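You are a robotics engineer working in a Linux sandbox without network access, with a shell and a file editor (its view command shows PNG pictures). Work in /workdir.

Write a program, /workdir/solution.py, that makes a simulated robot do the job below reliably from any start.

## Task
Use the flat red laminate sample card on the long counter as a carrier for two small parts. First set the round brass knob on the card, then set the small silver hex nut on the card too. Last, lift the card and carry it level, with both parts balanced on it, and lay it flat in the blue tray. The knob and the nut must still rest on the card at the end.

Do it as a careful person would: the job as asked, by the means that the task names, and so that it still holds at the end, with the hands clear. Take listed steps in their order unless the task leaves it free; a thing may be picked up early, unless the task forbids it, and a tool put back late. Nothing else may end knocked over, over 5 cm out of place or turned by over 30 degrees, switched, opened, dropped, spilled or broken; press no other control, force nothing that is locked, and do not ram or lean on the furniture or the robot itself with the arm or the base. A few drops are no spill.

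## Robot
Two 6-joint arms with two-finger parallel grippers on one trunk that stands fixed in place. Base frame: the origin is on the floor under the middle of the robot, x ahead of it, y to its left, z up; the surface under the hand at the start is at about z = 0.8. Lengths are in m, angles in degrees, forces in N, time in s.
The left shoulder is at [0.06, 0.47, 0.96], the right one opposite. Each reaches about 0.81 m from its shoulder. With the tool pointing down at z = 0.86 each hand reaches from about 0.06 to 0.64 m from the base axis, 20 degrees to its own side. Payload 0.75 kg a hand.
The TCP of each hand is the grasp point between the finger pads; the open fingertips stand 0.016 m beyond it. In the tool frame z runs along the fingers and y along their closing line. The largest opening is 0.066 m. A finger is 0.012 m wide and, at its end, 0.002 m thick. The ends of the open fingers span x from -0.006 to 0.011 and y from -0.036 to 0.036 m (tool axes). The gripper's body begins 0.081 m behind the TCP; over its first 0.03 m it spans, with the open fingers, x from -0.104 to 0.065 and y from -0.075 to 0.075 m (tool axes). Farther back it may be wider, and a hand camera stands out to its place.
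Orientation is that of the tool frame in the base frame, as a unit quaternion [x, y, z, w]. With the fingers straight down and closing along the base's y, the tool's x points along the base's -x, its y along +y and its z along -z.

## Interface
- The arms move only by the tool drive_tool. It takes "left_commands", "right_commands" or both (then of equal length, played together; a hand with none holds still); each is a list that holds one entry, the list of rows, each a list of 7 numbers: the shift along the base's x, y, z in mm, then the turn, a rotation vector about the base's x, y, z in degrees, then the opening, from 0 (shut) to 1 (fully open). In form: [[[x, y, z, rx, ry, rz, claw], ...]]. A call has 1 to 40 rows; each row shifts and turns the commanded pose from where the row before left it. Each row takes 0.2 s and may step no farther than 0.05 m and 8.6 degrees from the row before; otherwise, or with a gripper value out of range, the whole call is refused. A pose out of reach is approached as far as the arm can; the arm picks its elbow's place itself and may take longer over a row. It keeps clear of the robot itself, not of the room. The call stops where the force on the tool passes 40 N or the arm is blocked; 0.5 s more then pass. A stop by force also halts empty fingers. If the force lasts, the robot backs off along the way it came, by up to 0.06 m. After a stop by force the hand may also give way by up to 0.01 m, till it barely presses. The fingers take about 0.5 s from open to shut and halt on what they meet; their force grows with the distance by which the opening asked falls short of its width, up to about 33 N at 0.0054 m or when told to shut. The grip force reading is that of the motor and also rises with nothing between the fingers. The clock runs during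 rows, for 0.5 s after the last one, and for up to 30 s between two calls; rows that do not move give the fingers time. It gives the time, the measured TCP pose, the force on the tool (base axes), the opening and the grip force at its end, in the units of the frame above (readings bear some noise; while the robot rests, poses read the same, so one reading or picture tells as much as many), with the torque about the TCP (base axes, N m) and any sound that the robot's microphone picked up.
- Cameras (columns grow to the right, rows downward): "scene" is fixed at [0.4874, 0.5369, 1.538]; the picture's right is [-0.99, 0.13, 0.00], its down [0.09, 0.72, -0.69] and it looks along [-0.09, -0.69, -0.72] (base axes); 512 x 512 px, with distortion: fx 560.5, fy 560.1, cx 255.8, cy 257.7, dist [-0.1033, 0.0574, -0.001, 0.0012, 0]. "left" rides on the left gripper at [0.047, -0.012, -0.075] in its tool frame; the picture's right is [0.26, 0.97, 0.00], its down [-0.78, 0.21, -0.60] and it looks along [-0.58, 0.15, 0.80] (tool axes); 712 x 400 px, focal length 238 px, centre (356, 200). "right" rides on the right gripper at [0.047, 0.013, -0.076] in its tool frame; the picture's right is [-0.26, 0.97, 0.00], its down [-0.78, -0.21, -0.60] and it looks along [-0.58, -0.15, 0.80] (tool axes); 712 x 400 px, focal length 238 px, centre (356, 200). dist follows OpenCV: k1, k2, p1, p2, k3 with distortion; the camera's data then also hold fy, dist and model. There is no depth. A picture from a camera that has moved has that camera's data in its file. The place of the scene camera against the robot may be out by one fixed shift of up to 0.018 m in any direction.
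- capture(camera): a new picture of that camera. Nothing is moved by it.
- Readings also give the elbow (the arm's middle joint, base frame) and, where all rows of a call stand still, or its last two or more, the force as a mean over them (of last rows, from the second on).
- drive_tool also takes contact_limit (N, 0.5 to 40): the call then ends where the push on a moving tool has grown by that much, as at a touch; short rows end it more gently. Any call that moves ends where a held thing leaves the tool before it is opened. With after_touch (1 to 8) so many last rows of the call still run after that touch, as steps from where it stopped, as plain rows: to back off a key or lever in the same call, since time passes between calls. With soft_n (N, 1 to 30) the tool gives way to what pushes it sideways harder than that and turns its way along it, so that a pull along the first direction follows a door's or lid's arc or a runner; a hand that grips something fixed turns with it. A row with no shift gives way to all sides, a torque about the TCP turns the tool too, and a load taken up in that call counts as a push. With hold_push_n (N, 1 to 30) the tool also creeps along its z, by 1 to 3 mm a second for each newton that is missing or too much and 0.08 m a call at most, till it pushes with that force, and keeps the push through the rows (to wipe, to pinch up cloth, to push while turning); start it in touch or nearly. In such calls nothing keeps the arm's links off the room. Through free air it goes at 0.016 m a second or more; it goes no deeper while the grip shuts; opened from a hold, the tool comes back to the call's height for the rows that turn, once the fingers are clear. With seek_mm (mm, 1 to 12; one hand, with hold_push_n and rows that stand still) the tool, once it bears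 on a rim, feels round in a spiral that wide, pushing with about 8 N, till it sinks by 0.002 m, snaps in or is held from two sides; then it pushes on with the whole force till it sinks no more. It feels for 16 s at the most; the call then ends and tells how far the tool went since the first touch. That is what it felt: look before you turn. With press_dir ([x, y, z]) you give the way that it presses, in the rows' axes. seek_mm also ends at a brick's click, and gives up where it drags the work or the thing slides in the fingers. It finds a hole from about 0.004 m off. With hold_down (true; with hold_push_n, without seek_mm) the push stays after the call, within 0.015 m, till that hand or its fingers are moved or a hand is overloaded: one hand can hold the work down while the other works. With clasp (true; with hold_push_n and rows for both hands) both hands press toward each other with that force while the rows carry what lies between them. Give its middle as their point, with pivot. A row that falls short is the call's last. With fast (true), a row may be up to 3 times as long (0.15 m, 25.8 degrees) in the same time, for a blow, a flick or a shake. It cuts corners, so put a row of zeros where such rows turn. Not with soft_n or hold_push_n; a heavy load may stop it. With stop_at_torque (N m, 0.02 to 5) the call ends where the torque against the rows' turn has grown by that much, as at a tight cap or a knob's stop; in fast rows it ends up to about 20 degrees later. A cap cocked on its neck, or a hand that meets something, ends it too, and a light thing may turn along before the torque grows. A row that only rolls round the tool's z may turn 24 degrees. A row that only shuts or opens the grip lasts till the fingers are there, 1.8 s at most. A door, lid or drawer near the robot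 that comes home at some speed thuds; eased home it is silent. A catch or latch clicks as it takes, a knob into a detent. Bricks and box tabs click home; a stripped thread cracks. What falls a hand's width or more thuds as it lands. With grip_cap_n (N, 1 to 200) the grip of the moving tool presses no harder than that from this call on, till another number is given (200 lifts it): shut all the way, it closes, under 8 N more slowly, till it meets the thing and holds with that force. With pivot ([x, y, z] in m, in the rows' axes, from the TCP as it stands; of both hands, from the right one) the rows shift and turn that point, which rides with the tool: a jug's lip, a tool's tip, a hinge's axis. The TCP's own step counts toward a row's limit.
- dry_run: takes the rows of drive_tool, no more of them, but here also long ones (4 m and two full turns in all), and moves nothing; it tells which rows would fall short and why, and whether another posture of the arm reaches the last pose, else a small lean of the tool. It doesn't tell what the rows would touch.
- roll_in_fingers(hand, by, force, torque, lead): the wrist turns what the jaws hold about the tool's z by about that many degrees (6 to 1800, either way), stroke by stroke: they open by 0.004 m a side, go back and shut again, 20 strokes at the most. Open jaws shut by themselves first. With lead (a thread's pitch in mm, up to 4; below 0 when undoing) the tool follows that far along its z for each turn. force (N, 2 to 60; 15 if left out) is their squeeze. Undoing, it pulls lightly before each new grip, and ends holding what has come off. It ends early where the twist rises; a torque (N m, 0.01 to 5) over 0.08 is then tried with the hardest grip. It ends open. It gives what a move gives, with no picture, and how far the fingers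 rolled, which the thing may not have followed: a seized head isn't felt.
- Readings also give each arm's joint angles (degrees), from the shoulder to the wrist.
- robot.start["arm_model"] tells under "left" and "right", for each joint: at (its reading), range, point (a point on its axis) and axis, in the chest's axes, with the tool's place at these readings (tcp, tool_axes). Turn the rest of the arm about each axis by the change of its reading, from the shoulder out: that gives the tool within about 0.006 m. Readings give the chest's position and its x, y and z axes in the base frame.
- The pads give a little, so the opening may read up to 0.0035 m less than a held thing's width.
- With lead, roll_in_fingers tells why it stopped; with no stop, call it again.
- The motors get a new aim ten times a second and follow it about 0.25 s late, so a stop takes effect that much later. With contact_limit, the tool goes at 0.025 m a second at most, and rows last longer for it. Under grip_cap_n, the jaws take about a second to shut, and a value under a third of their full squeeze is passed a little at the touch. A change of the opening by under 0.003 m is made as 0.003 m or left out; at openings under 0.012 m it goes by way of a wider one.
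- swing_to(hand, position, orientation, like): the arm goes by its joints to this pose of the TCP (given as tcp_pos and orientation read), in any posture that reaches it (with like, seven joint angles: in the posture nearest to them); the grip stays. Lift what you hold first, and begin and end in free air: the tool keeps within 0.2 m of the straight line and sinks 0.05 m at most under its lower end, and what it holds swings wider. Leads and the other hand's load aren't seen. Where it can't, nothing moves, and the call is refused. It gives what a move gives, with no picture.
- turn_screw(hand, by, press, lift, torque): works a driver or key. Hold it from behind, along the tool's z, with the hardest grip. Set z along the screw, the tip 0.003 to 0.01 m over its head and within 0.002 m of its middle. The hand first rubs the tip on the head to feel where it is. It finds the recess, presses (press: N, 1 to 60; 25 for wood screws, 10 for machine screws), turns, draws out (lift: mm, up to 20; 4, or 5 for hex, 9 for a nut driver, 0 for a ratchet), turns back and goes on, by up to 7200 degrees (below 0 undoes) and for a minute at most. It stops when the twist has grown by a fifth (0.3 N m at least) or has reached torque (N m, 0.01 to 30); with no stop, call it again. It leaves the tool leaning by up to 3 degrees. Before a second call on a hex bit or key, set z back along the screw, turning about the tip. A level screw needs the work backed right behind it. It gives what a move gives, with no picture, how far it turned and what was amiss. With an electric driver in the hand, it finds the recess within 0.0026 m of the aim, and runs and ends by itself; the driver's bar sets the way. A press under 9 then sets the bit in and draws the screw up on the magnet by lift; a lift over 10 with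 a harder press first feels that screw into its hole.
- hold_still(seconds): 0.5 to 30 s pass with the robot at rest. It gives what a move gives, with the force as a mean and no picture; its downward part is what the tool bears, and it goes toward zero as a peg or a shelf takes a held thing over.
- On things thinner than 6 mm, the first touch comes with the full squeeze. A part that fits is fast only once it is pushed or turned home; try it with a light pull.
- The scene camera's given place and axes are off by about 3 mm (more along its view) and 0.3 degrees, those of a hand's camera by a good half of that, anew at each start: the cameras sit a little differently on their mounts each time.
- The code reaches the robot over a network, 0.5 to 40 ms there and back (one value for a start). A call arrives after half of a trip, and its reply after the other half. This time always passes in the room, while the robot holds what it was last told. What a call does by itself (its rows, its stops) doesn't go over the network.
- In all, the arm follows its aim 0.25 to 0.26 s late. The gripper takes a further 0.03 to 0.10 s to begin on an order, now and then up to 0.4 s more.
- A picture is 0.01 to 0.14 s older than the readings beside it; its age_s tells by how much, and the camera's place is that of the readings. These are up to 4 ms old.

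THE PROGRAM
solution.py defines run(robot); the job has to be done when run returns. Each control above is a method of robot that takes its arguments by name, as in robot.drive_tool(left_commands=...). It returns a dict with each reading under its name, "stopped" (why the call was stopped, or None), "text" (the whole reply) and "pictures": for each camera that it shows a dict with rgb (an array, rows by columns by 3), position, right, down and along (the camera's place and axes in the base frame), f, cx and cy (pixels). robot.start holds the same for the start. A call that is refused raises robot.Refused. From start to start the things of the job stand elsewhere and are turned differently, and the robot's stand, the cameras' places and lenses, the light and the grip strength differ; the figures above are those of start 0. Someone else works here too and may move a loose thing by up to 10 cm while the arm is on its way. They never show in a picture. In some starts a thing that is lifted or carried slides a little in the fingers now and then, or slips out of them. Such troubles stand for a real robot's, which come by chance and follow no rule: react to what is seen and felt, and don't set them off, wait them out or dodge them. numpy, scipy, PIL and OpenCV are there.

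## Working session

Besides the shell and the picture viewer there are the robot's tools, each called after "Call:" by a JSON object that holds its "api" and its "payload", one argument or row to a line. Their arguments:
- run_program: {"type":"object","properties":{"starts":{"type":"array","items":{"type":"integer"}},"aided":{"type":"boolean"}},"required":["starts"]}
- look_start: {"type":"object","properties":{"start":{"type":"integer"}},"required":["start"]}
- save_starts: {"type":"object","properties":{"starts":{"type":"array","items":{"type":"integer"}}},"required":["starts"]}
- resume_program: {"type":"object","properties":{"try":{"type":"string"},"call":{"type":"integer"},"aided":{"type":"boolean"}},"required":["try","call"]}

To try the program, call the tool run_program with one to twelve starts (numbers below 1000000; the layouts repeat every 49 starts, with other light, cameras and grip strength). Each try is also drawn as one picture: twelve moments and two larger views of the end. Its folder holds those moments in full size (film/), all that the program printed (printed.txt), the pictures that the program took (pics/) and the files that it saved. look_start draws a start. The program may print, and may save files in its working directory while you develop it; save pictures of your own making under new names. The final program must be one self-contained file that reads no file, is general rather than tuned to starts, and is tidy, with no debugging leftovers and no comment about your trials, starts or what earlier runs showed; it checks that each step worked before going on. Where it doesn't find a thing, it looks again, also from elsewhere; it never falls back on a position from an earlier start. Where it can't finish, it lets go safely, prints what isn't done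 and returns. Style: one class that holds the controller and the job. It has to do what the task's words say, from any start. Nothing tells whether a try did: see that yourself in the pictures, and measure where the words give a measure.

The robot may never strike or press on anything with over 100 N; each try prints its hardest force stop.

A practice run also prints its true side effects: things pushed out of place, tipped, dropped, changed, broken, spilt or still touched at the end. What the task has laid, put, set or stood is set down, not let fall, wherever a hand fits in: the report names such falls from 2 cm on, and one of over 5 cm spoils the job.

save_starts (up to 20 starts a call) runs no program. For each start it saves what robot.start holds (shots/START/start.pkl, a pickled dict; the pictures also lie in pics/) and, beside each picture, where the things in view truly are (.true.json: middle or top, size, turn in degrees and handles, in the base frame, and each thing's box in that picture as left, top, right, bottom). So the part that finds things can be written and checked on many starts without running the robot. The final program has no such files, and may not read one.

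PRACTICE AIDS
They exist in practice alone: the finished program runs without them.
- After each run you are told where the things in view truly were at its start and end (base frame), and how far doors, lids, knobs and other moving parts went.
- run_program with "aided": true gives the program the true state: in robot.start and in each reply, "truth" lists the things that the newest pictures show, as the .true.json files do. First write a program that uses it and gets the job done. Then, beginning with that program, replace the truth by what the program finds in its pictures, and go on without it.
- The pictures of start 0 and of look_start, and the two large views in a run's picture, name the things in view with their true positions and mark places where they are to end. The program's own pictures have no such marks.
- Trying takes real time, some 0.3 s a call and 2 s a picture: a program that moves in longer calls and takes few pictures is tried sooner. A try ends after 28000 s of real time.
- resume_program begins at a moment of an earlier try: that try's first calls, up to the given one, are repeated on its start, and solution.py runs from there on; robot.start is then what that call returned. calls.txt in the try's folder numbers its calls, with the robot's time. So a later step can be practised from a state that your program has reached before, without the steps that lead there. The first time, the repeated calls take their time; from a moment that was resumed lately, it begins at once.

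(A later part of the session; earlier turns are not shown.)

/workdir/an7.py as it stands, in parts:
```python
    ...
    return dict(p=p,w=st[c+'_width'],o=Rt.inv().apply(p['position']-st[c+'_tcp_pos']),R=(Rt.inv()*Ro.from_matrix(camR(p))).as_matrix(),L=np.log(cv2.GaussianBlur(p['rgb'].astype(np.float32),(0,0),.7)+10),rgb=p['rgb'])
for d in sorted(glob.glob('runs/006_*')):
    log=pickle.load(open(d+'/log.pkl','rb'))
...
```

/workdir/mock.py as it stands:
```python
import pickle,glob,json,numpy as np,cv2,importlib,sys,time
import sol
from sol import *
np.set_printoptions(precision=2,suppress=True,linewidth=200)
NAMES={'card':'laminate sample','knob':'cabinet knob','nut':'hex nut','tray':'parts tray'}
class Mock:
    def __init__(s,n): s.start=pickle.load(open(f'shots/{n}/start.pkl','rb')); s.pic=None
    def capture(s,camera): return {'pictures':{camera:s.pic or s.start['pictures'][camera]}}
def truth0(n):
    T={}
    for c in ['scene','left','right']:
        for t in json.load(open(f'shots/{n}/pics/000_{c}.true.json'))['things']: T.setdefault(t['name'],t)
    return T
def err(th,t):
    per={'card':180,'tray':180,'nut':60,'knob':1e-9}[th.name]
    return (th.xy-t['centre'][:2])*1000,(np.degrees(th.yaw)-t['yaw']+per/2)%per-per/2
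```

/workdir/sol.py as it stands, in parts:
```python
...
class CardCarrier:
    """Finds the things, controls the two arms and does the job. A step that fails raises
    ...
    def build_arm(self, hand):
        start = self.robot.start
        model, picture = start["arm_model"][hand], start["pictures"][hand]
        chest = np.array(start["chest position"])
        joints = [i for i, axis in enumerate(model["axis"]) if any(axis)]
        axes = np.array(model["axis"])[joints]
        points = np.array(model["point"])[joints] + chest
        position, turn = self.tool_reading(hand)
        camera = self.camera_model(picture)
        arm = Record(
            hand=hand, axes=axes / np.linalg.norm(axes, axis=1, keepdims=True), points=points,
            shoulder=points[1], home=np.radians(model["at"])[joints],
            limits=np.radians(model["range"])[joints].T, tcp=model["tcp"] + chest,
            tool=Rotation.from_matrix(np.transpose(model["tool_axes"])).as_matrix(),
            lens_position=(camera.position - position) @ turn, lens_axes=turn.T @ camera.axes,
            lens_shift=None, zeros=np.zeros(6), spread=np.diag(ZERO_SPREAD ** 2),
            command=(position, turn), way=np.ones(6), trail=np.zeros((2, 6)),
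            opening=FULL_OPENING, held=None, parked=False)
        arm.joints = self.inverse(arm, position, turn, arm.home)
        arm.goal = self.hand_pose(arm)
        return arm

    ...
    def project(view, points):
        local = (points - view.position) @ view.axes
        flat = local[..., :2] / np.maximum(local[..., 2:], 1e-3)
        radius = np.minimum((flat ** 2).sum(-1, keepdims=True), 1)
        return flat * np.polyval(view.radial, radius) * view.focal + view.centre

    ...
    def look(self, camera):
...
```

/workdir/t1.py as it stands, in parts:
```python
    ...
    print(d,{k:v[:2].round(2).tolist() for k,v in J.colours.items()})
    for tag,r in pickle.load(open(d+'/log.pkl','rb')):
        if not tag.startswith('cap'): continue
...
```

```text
   right hex nut claw  nut NONE z [0. 0. 0. 0. 0. 0.] lens [ 0.81  1.49 -2.8 ]
   right hex nut low  nut NONE z [0. 0. 0. 0. 0. 0.] lens [ 0.81  1.49 -2.8 ]
runs/006_start25 {'scene': [0.15, 0.16], 'right': [-0.01, 0.02], 'left': [0.13, 0.16]}
   scene parked  | tray [ 89.  -38.3] 89.7 s1.47 c0.41 x0.0 0.2s | card [ 14.8 -23.3] -0.4 s1.47 c0.82 x0.0 0.6s | knob [ 13. -12.] -0.0 s1.37 c0.00 x0.0 0.2s | nut [-92.6 151.6] 24.0 s0.54 c0.00 x0.0 1.2s
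   left hex nut  nut NONE z [0. 0. 0. 0. 0. 0.] lens [-0.1   0.92  2.77]
   left hex nut claw  nut NONE z [0. 0. 0. 0. 0. 0.] lens [-0.1   0.92  2.77]
   left hex nut claw  nut NONE z [0. 0. 0. 0. 0. 0.] lens [-0.1   0.92  2.77]
   left hex nut claw  nut NONE z [0. 0. 0. 0. 0. 0.] lens [-0.1   0.92  2.77]
   left hex nut claw  nut NONE z [0. 0. 0. 0. 0. 0.] lens [-0.1   0.92  2.77]
   left hex nut low  nut NONE z [0. 0. 0. 0. 0. 0.] lens [-0.1   0.92  2.77]
   right laminate sample  card NONE z [0. 0. 0. 0. 0. 0.] lens [-0.95  1.47 -1.53]
   right laminate sample claw  card NONE z [0. 0. 0. 0. 0. 0.] lens [-0.95  1.47 -1.53]
   right laminate sample claw  card NONE z [0. 0. 0. 0. 0. 0.] lens [-0.95  1.47 -1.53]
   right laminate sample claw  card NONE z [0. 0. 0. 0. 0. 0.] lens [-0.95  1.47 -1.53]
   right laminate sample claw  card NONE z [0. 0. 0. 0. 0. 0.] lens [-0.95  1.47 -1.53]
   right laminate sample low  card NONE z [0. 0. 0. 0. 0. 0.] lens [-0.95  1.47 -1.53]
runs/006_start28 {'scene': [0.12, 0.19], 'right': [0.13, 0.19], 'left': [0.14, 0.22]}
   scene parked  | tray [0.2 0.5] -0.4 s1.82 c0.79 x0.0 0.2s | card [-0.6  4.8] -0.3 s1.73 c0.74 x0.0 0.5s | knob [0. 8.] 0.0 s1.85 c0.00 x0.0 0.1s | nut [ -65.  -413.2] 13.0 s0.76 c0.00 x0.0 1.2s
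   left hex nut  nut NONE z [0. 0. 0. 0. 0. 0.] lens [ 1.35  0.05 -1.05]
   left hex nut claw  nut NONE z [0. 0. 0. 0. 0. 0.] lens [ 1.35  0.05 -1.05]
   left hex nut claw  nut NONE z [0. 0. 0. 0. 0. 0.] lens [ 1.35  0.05 -1.05]
   left hex nut claw  nut NONE z [0. 0. 0. 0. 0. 0.] lens [ 1.35  0.05 -1.05]
   left hex nut claw  nut NONE z [0. 0. 0. 0. 0. 0.] lens [ 1.35  0.05 -1.05]
   left hex nut low  nut NONE z [0. 0. 0. 0. 0. 0.] lens [ 1.35  0.05 -1.05]
   right cabinet knob  | knob [11.6 -2. ] 0.0 s1.92 c0.87 x1.3 0.1s z [ 0.2 -0.4 -0.1 -2.7  1.4 -0.1] lens [-0.28  1.    1.45]
   right cabinet knob claw  | knob [ 8.4 -3.2] -0.0 s1.90 c0.71 x0.4 0.1s z [ 0.4 -0.3 -0.1 -3.7  1.7 -0.1] lens [-0.28  1.    1.45]
   right cabinet knob claw  | knob [ 8.3 -3.4] 0.0 s1.91 c0.66 x0.0 0.1s z [ 0.4 -0.3 -0.1 -3.8  1.8 -0.2] lens [-0.28  1.    1.45]
   right cabinet knob claw  | knob [ 8.  -4.7] -0.0 s1.88 c0.68 x0.1 0.1s z [ 0.5 -0.3 -0.  -4.2  2.  -0.3] lens [-0.28  1.    1.45]
   right cabinet knob claw  | knob [ 8.2 -5.1] 0.0 s1.67 c0.62 x0.0 0.1s z [ 0.5 -0.3 -0.  -4.2  2.  -0.3] lens [-0.28  1.    1.45]
   right cabinet knob low  | knob [ 5.8 -4.1] 0.0 s1.80 c0.63 x0.0 0.1s z [ 0.5 -0.3 -0.  -4.2  2.1 -0.3] lens [-0.28  1.    1.45]
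runs/006_start3 {'scene': [0.17, 0.28], 'right': [0.19, 0.28], 'left': [0.16, 0.28]}
   scene parked  | tray [  1.1 -25.6] -0.1 s1.49 c0.89 x0.0 0.2s | card [  0.7 -18.7] -0.6 s1.68 c0.74 x0.0 0.5s | knob [ -1. -15.] -0.0 s1.69 c0.00 x0.0 0.1s | nut [  1.  -17.2] -10.0 s1.42 c0.00 x0.0 1.1s
   left cabinet knob  | knob [7.3 3.6] 0.0 s1.96 c0.72 x0.7 0.1s z [ 0.1 -0.4 -0.2 -2.  -0.1  0. ] lens [-2.34 -0.    1.11]
   left cabinet knob claw  | knob [8.3 7.2] -0.0 s1.98 c0.80 x1.6 0.1s z [ 0.3 -0.  -0.1 -3.2 -0.1 -0. ] lens [-2.34 -0.    1.11]
   left cabinet knob claw  | knob [10.4  9.5] 0.0 s1.98 c0.82 x0.4 0.1s z [ 0.4  0.1 -0.  -4.1 -0.  -0. ] lens [-2.34 -0.    1.11]
   left cabinet knob claw  | knob [11.5 11.6] 0.0 s1.98 c0.82 x0.3 0.1s z [ 0.5  0.1 -0.  -4.9  0.2 -0. ] lens [-2.34 -0.    1.11]
   left cabinet knob claw  | knob [12.4 14. ] 0.0 s1.93 c0.77 x0.3 0.1s z [ 0.7  0.2 -0.  -5.7  0.5 -0. ] lens [-2.34 -0.    1.11]
   left cabinet knob low  | knob [11.6 13.3] 0.0 s1.96 c0.78 x0.1 0.1s z [ 0.7  0.2  0.  -6.1  0.4  0. ] lens [-2.34 -0.    1.11]
   right hex nut  | nut [ 3.  -0.8] -28.0 s1.85 c0.96 x0.9 0.2s z [-0.1 -0.6 -0.3  1.4 -0.6  0.2] lens [-2.79 -0.79  0.36]
   right hex nut claw  | nut [2.1 3.7] -29.3 s2.00 c0.99 x0.5 0.2s z [-0.3 -0.4 -0.3  2.6 -0.9  0.3] lens [-2.79 -0.79  0.36]
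   right hex nut claw  | nut [2.3 4.6] -29.6 s2.00 c0.98 x0.1 0.2s z [-0.3 -0.4 -0.3  2.8 -1.2  0.3] lens [-2.79 -0.79  0.36]
   right hex nut claw  | nut [2.8 4.9] -29.5 s2.00 c1.00 x0.0 0.2s z [-0.3 -0.4 -0.3  2.8 -1.3  0.3] lens [-2.79 -0.79  0.36]
   right hex nut claw  | nut [2.4 4.5] -29.1 s2.00 c1.00 x0.0 0.2s z [-0.3 -0.4 -0.3  2.8 -1.2  0.3] lens [-2.79 -0.79  0.36]
   right hex nut low  | nut [3.4 4.6] -29.1 s2.00 c1.00 x0.2 0.2s z [-0.3 -0.3 -0.3  2.6 -1.5  0.3] lens [-2.79 -0.79  0.36]
runs/006_start35 {'scene': [0.1, 0.15], 'right': [0.06, 0.13], 'left': [0.1, 0.18]}
   scene parked  | tray [-0.8  2.2] -0.5 s1.82 c0.91 x0.0 0.2s | card [-1.   2.7] 0.1 s1.73 c0.75 x0.0 0.5s | knob [-1.  3.] -0.0 s1.88 c0.00 x0.0 0.2s | nut [-1.8  1.6] 16.0 s0.89 c0.00 x0.0 1.1s
   left hex nut  | nut [-6.  -5.4] -29.9 s1.79 c1.00 x0.8 0.2s z [-0.  -0.   0.1  0.6  2.2  0.1] lens [-1.78 -0.45 -0.32]
   left hex nut claw  | nut [-7.3 -3.9] 29.8 s1.99 c1.00 x0.1 0.2s z [0.  0.  0.1 0.3 2.4 0. ] lens [-1.78 -0.45 -0.32]
   left hex nut claw  | nut [-7.4 -4. ] 29.2 s1.99 c0.99 x0.0 0.1s z [ 0.  -0.   0.1  0.2  2.4  0. ] lens [-1.78 -0.45 -0.32]
   left hex nut claw  | nut [-7.6 -4.2] 29.5 s1.99 c1.00 x0.0 0.2s z [ 0.  -0.   0.1  0.2  2.4 -0. ] lens [-1.78 -0.45 -0.32]
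   left hex nut claw  | nut [-7.8 -3.9] 29.5 s1.99 c0.99 x0.0 0.2s z [ 0.  -0.   0.1  0.2  2.5 -0. ] lens [-1.78 -0.45 -0.32]
   left hex nut low  | nut [-7.9 -4.2] 29.4 s1.98 c1.00 x0.0 0.2s z [ 0.  -0.   0.1  0.3  2.6  0. ] lens [-1.78 -0.45 -0.32]
   right cabinet knob  | knob [ 10.1 -17.5] -0.0 s1.86 c0.82 x0.4 0.1s z [ 0.1 -0.4 -0.2 -1.2  0.1 -0. ] lens [-0.67  0.33 -0.9 ]
   right cabinet knob claw  | knob [ 12.8 -13.6] 0.0 s1.87 c0.65 x0.8 0.1s z [ 0.2 -0.1 -0.1 -2.4 -0.5 -0. ] lens [-0.67  0.33 -0.9 ]
   right cabinet knob claw  | knob [ 14.1 -12.9] 0.0 s1.89 c0.67 x0.1 0.1s z [ 0.3 -0.  -0.1 -2.7 -0.9 -0.1] lens [-0.67  0.33 -0.9 ]
   right cabinet knob claw  | knob [ 15.2 -11.7] 0.0 s1.87 c0.67 x0.1 0.1s z [ 0.3  0.  -0.1 -2.8 -1.2 -0.1] lens [-0.67  0.33 -0.9 ]
   right cabinet knob claw  | knob [ 15.  -10.8] 0.0 s1.86 c0.69 x0.0 0.1s z [ 0.3  0.  -0.1 -2.8 -1.3 -0.1] lens [-0.67  0.33 -0.9 ]
   right cabinet knob low  | knob [15.8 -7.6] -0.0 s1.73 c0.62 x0.4 0.1s z [ 0.3  0.1 -0.1 -3.  -2.  -0.1] lens [-0.67  0.33 -0.9 ]
runs/006_start42 {'scene': [0.2, 0.25], 'right': [0.22, 0.23], 'left': [0.17, 0.23]}
   scene parked  | tray [ 5.9 10.2] 0.3 s1.60 c0.75 x0.0 0.2s | card [ 4.6 16. ] -0.6 s1.74 c0.68 x0.0 0.5s | knob [ 3. 19.] 0.0 s1.56 c0.00 x0.0 0.2s | nut [ 7.  18.4] -16.0 s1.72 c0.00 x0.0 1.1s
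   left cabinet knob  | knob [5.3 6.2] -0.0 s1.98 c0.97 x0.0 0.1s z [ 0.  -0.1 -0.1 -0.3  0.1 -0. ] lens [-0.43  1.32  4.59]
   left cabinet knob claw  | knob [6.4 5.2] -0.0 s1.97 c0.75 x0.3 0.1s z [ 0.1  0.  -0.  -1.2 -0.2 -0. ] lens [-0.43  1.32  4.59]
```

```bash
cd /workdir; cat > t2.py <<'E'
from mock import *
ims=[]
for d in sorted(glob.glob('runs/006_*')):
    n=int(d.split('start')[1]); m=Mock(n); J=CardCarrier(m)
    for tag,r in pickle.load(open(d+'/log.pkl','rb')):
        if tag=='cap scene parked':
            m.pic=r['pictures']['scene']; v=J.look('scene')
            M=np.zeros((512,512,3),np.uint8)
            for k,c in dict(counter=(60,90,110),card=(0,0,255),knob=(0,255,255),nut=(255,255,255),tray=(255,0,0)).items(): M[v.masks[k]]=c
            im=m.pic['rgb'][...,::-1].copy(); cv2.putText(im,str(n),(5,20),0,.7,(0,255,255),2)
            ims.append(np.hstack([im,M]))
sel=[1,3,4,5,7,11]
cv2.imwrite('m.png',np.vstack([np.hstack([ims[a],ims[b]]) for a,b in zip(sel[::2],sel[1::2])]))
E
python3 t2.py
```

```text
(no output)
```

View /workdir/m.png

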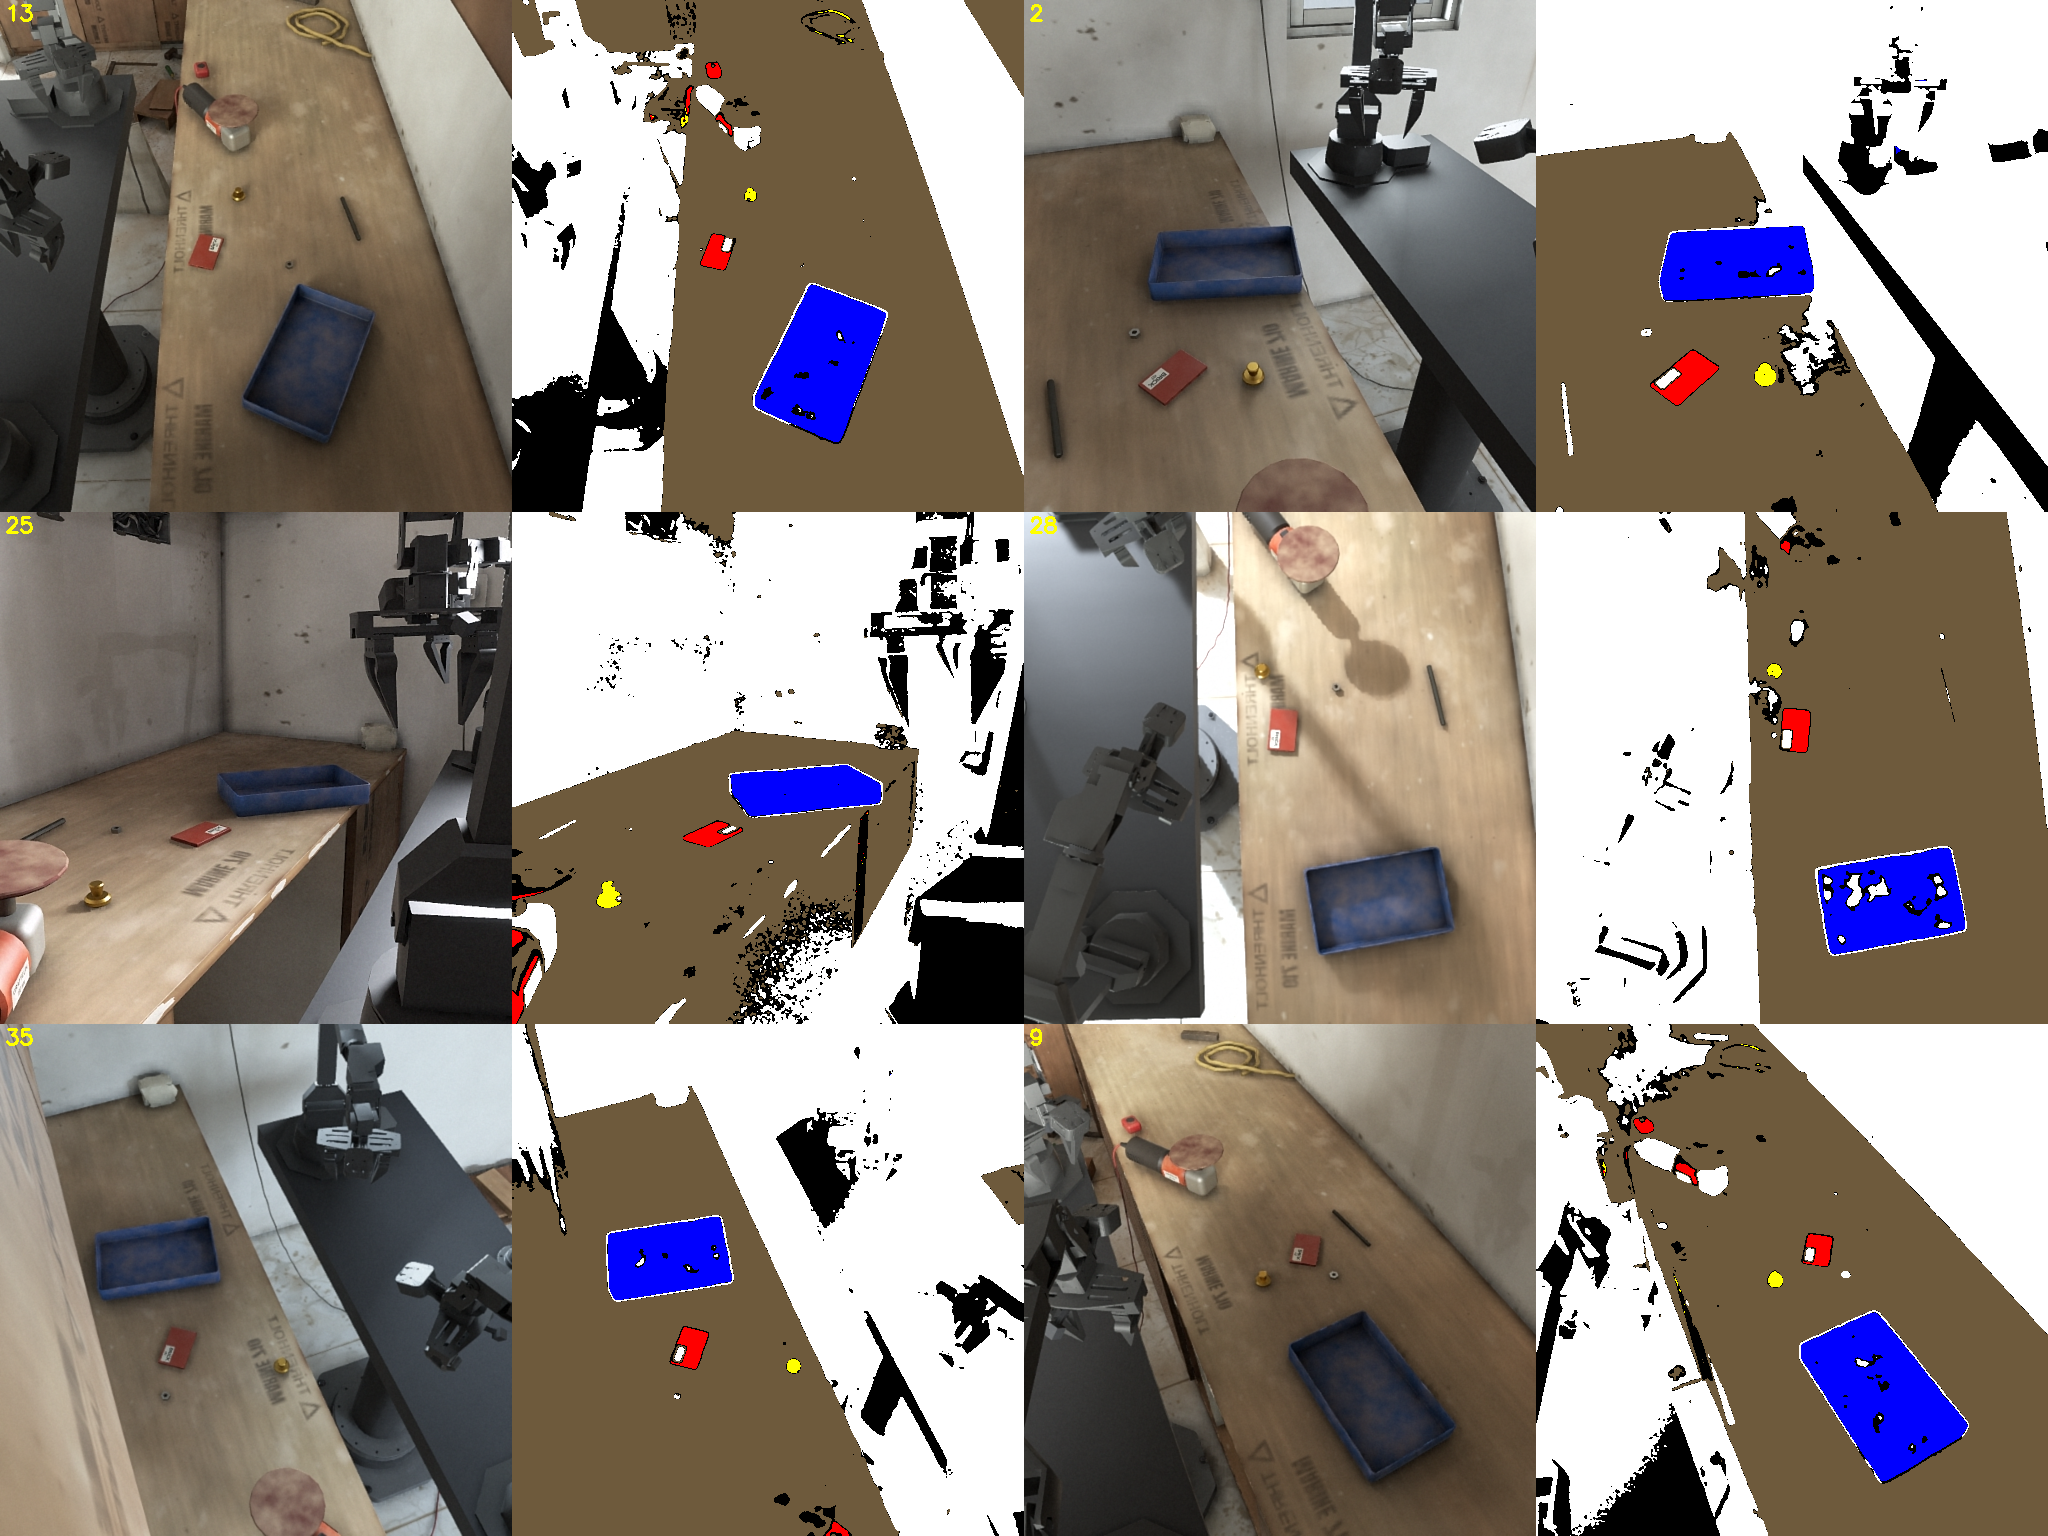

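```bash
cd /workdir; cat > t3.py <<'E'
from mock import *
ims={'scene':[],'hand':[]}
cams=[]
for n in range(49):
    m=Mock(n); J=CardCarrier(m); T=truth0(n)
    p=m.start['pictures']['scene']; cams.append((n,p['position'].round(2).tolist(),round(p['f']),round(np.degrees(np.arcsin(-p['along'][2])))))
    for cam in ['scene','left','right']:
        for t in json.load(open(f'shots/{n}/pics/000_{cam}.true.json'))['things']:
            if t['name']=='hex nut':
                v=J.look(cam); u=J.project(v,np.array(t['centre']))
                b=t['box']; c=np.array([b[0]+b[2],b[1]+b[3]])/2
                im=cv2.getRectSubPix(v.rgb,(40,40),tuple(map(float,c))).astype(np.uint8)[...,::-1]
                im=cv2.resize(im,None,fx=3.5,fy=3.5,interpolation=cv2.INTER_CUBIC); cv2.putText(im,f'{n}{cam[0]}',(2,14),0,.5,(0,255,255),1)
                ims['scene' if cam=='scene' else 'hand'].append(im)
print(cams)
A=ims['scene']+ims['hand']; print(len(ims['scene']),len(ims['hand']))
while len(A)%12: A.append(A[0]*0)
cv2.imwrite('m.png',np.vstack([np.hstack(A[i:i+12]) for i in range(0,len(A),12)]))
E
python3 t3.py
```

```text
Traceback (most recent call last):
  File "/workdir/t3.py", line 11, in <module>
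    b=t['box']; c=np.array([b[0]+b[2],b[1]+b[3]])/2
      ~^^^^^^^
KeyError: 'box'
```

View /workdir/m.png

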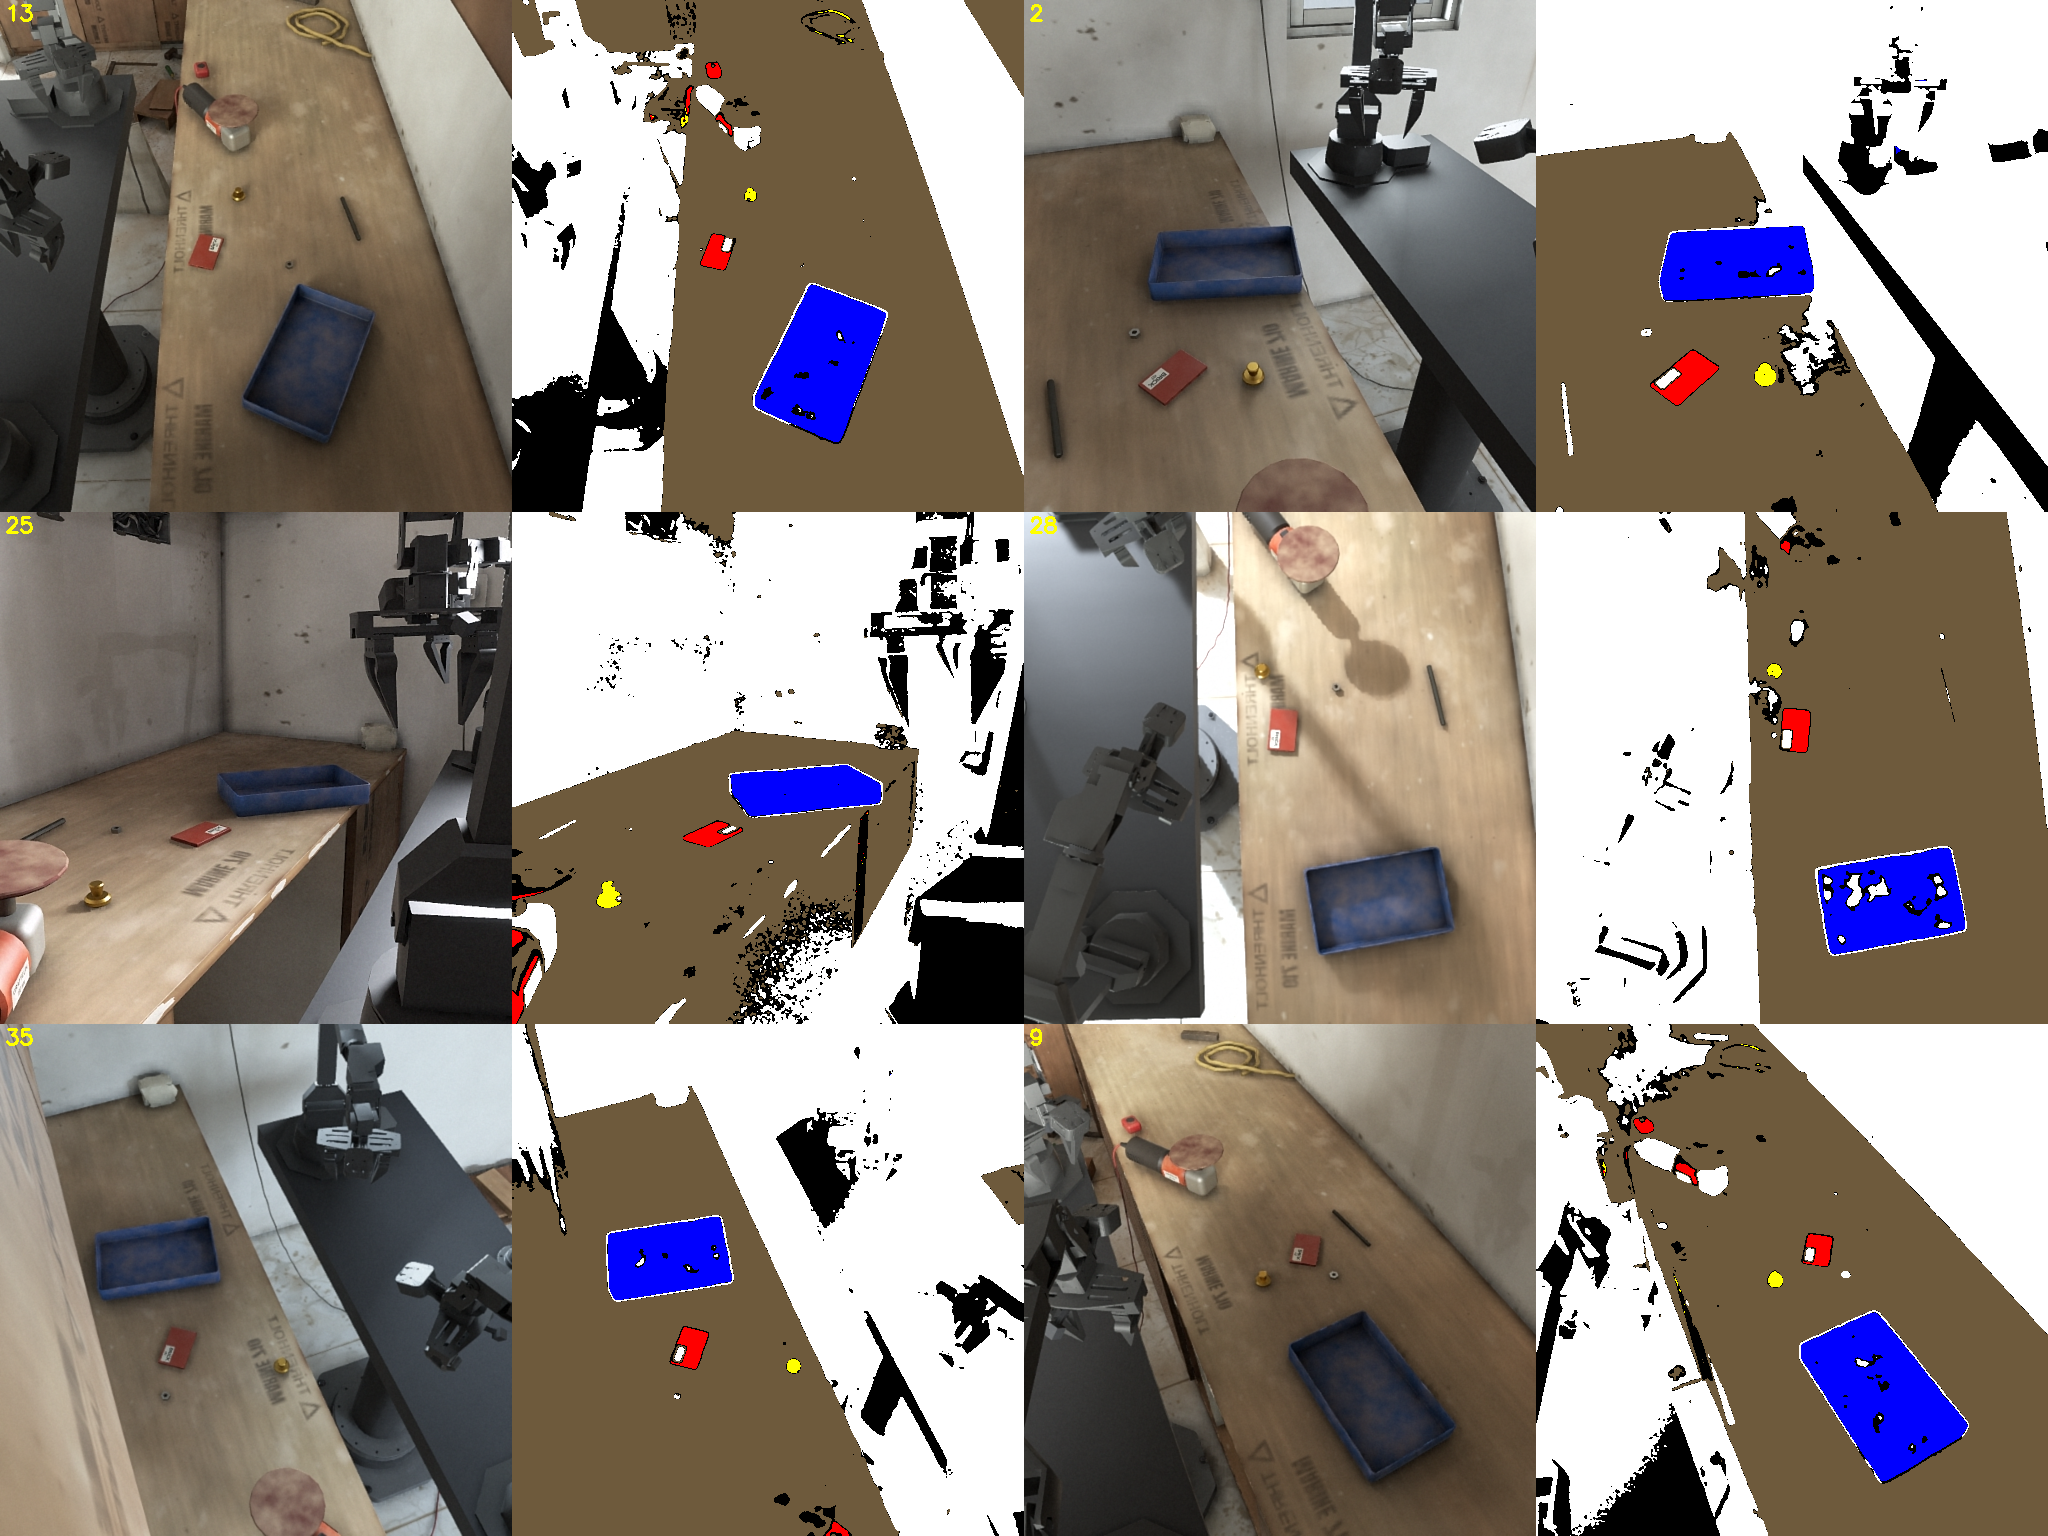

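```bash
cd /workdir; sed -i "s/if t\['name'\]=='hex nut':/if t['name']=='hex nut' and 'box' in t:/" t3.py; python3 t3.py
```

```text
[(0, [0.49, 0.54, 1.54], 560, 46), (1, [0.29, 0.77, 1.74], 606, 44), (2, [0.55, 0.49, 1.35], 480, 36), (3, [0.35, 0.82, 1.63], 606, 36), (4, [0.26, -0.74, 1.58], 472, 47), (5, [0.37, 0.46, 1.56], 562, 51), (6, [0.54, 0.78, 1.63], 606, 37), (7, [0.38, 0.43, 1.53], 606, 45), (8, [0.49, 0.53, 1.41], 565, 38), (9, [0.2, -0.62, 1.58], 502, 50), (10, [-0.05, 0.53, 1.8], 606, 47), (11, [0.47, 0.27, 1.6], 475, 57), (12, [0.57, 0.52, 1.87], 606, 57), (13, [0.47, -0.67, 1.65], 493, 54), (14, [0.37, 0.55, 1.41], 484, 37), (15, [0.55, 0.61, 1.38], 426, 34), (16, [0.21, 0.76, 1.65], 606, 38), (17, [0.3, 0.71, 1.79], 606, 45), (18, [0.4, 0.63, 1.39], 606, 33), (19, [0.03, 0.6, 1.88], 606, 51), (20, [0.45, 0.86, 1.55], 606, 32), (21, [0.33, -0.65, 1.49], 586, 41), (22, [0.36, 0.54, 1.43], 545, 40), (23, [0.31, 0.58, 1.45], 519, 43), (24, [0.57, 0.55, 1.35], 476, 32), (25, [0.07, 0.75, 1.12], 530, 14), (26, [0.38, 0.54, 1.34], 445, 36), (27, [0.23, 0.57, 1.36], 606, 32), (28, [0.33, -0.3, 1.83], 516, 81), (29, [0.42, 0.45, 1.52], 439, 52), (30, [0.31, 0.61, 1.89], 606, 53), (31, [0.37, 0.4, 1.52], 500, 48), (32, [0.57, 0.58, 1.84], 606, 51), (33, [0.58, 0.57, 1.88], 606, 55), (34, [0.41, 0.5, 1.36], 549, 34), (35, [0.59, 0.51, 1.9], 606, 56), (36, [0.5, 0.33, 1.68], 470, 60), (37, [0.48, 0.42, 1.52], 599, 50), (38, [0.06, 0.7, 1.72], 421, 53), (39, [0.35, 0.91, 1.53], 606, 31), (40, [0.28, -0.74, 1.53], 510, 44), (41, [0.39, 0.44, 1.54], 556, 50), (42, [0.04, -0.82, 1.41], 579, 34), (43, [0.54, 0.66, 1.79], 606, 52), (44, [0.7, 0.44, 1.34], 458, 34), (45, [-0.05, 0.54, 1.84], 606, 47), (46, [0.08, 0.4, 1.56], 606, 51), (47, [0.49, 0.56, 1.37], 438, 35), (48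, [0.37, 0.59, 1.44], 533, 39)]
48 44
```

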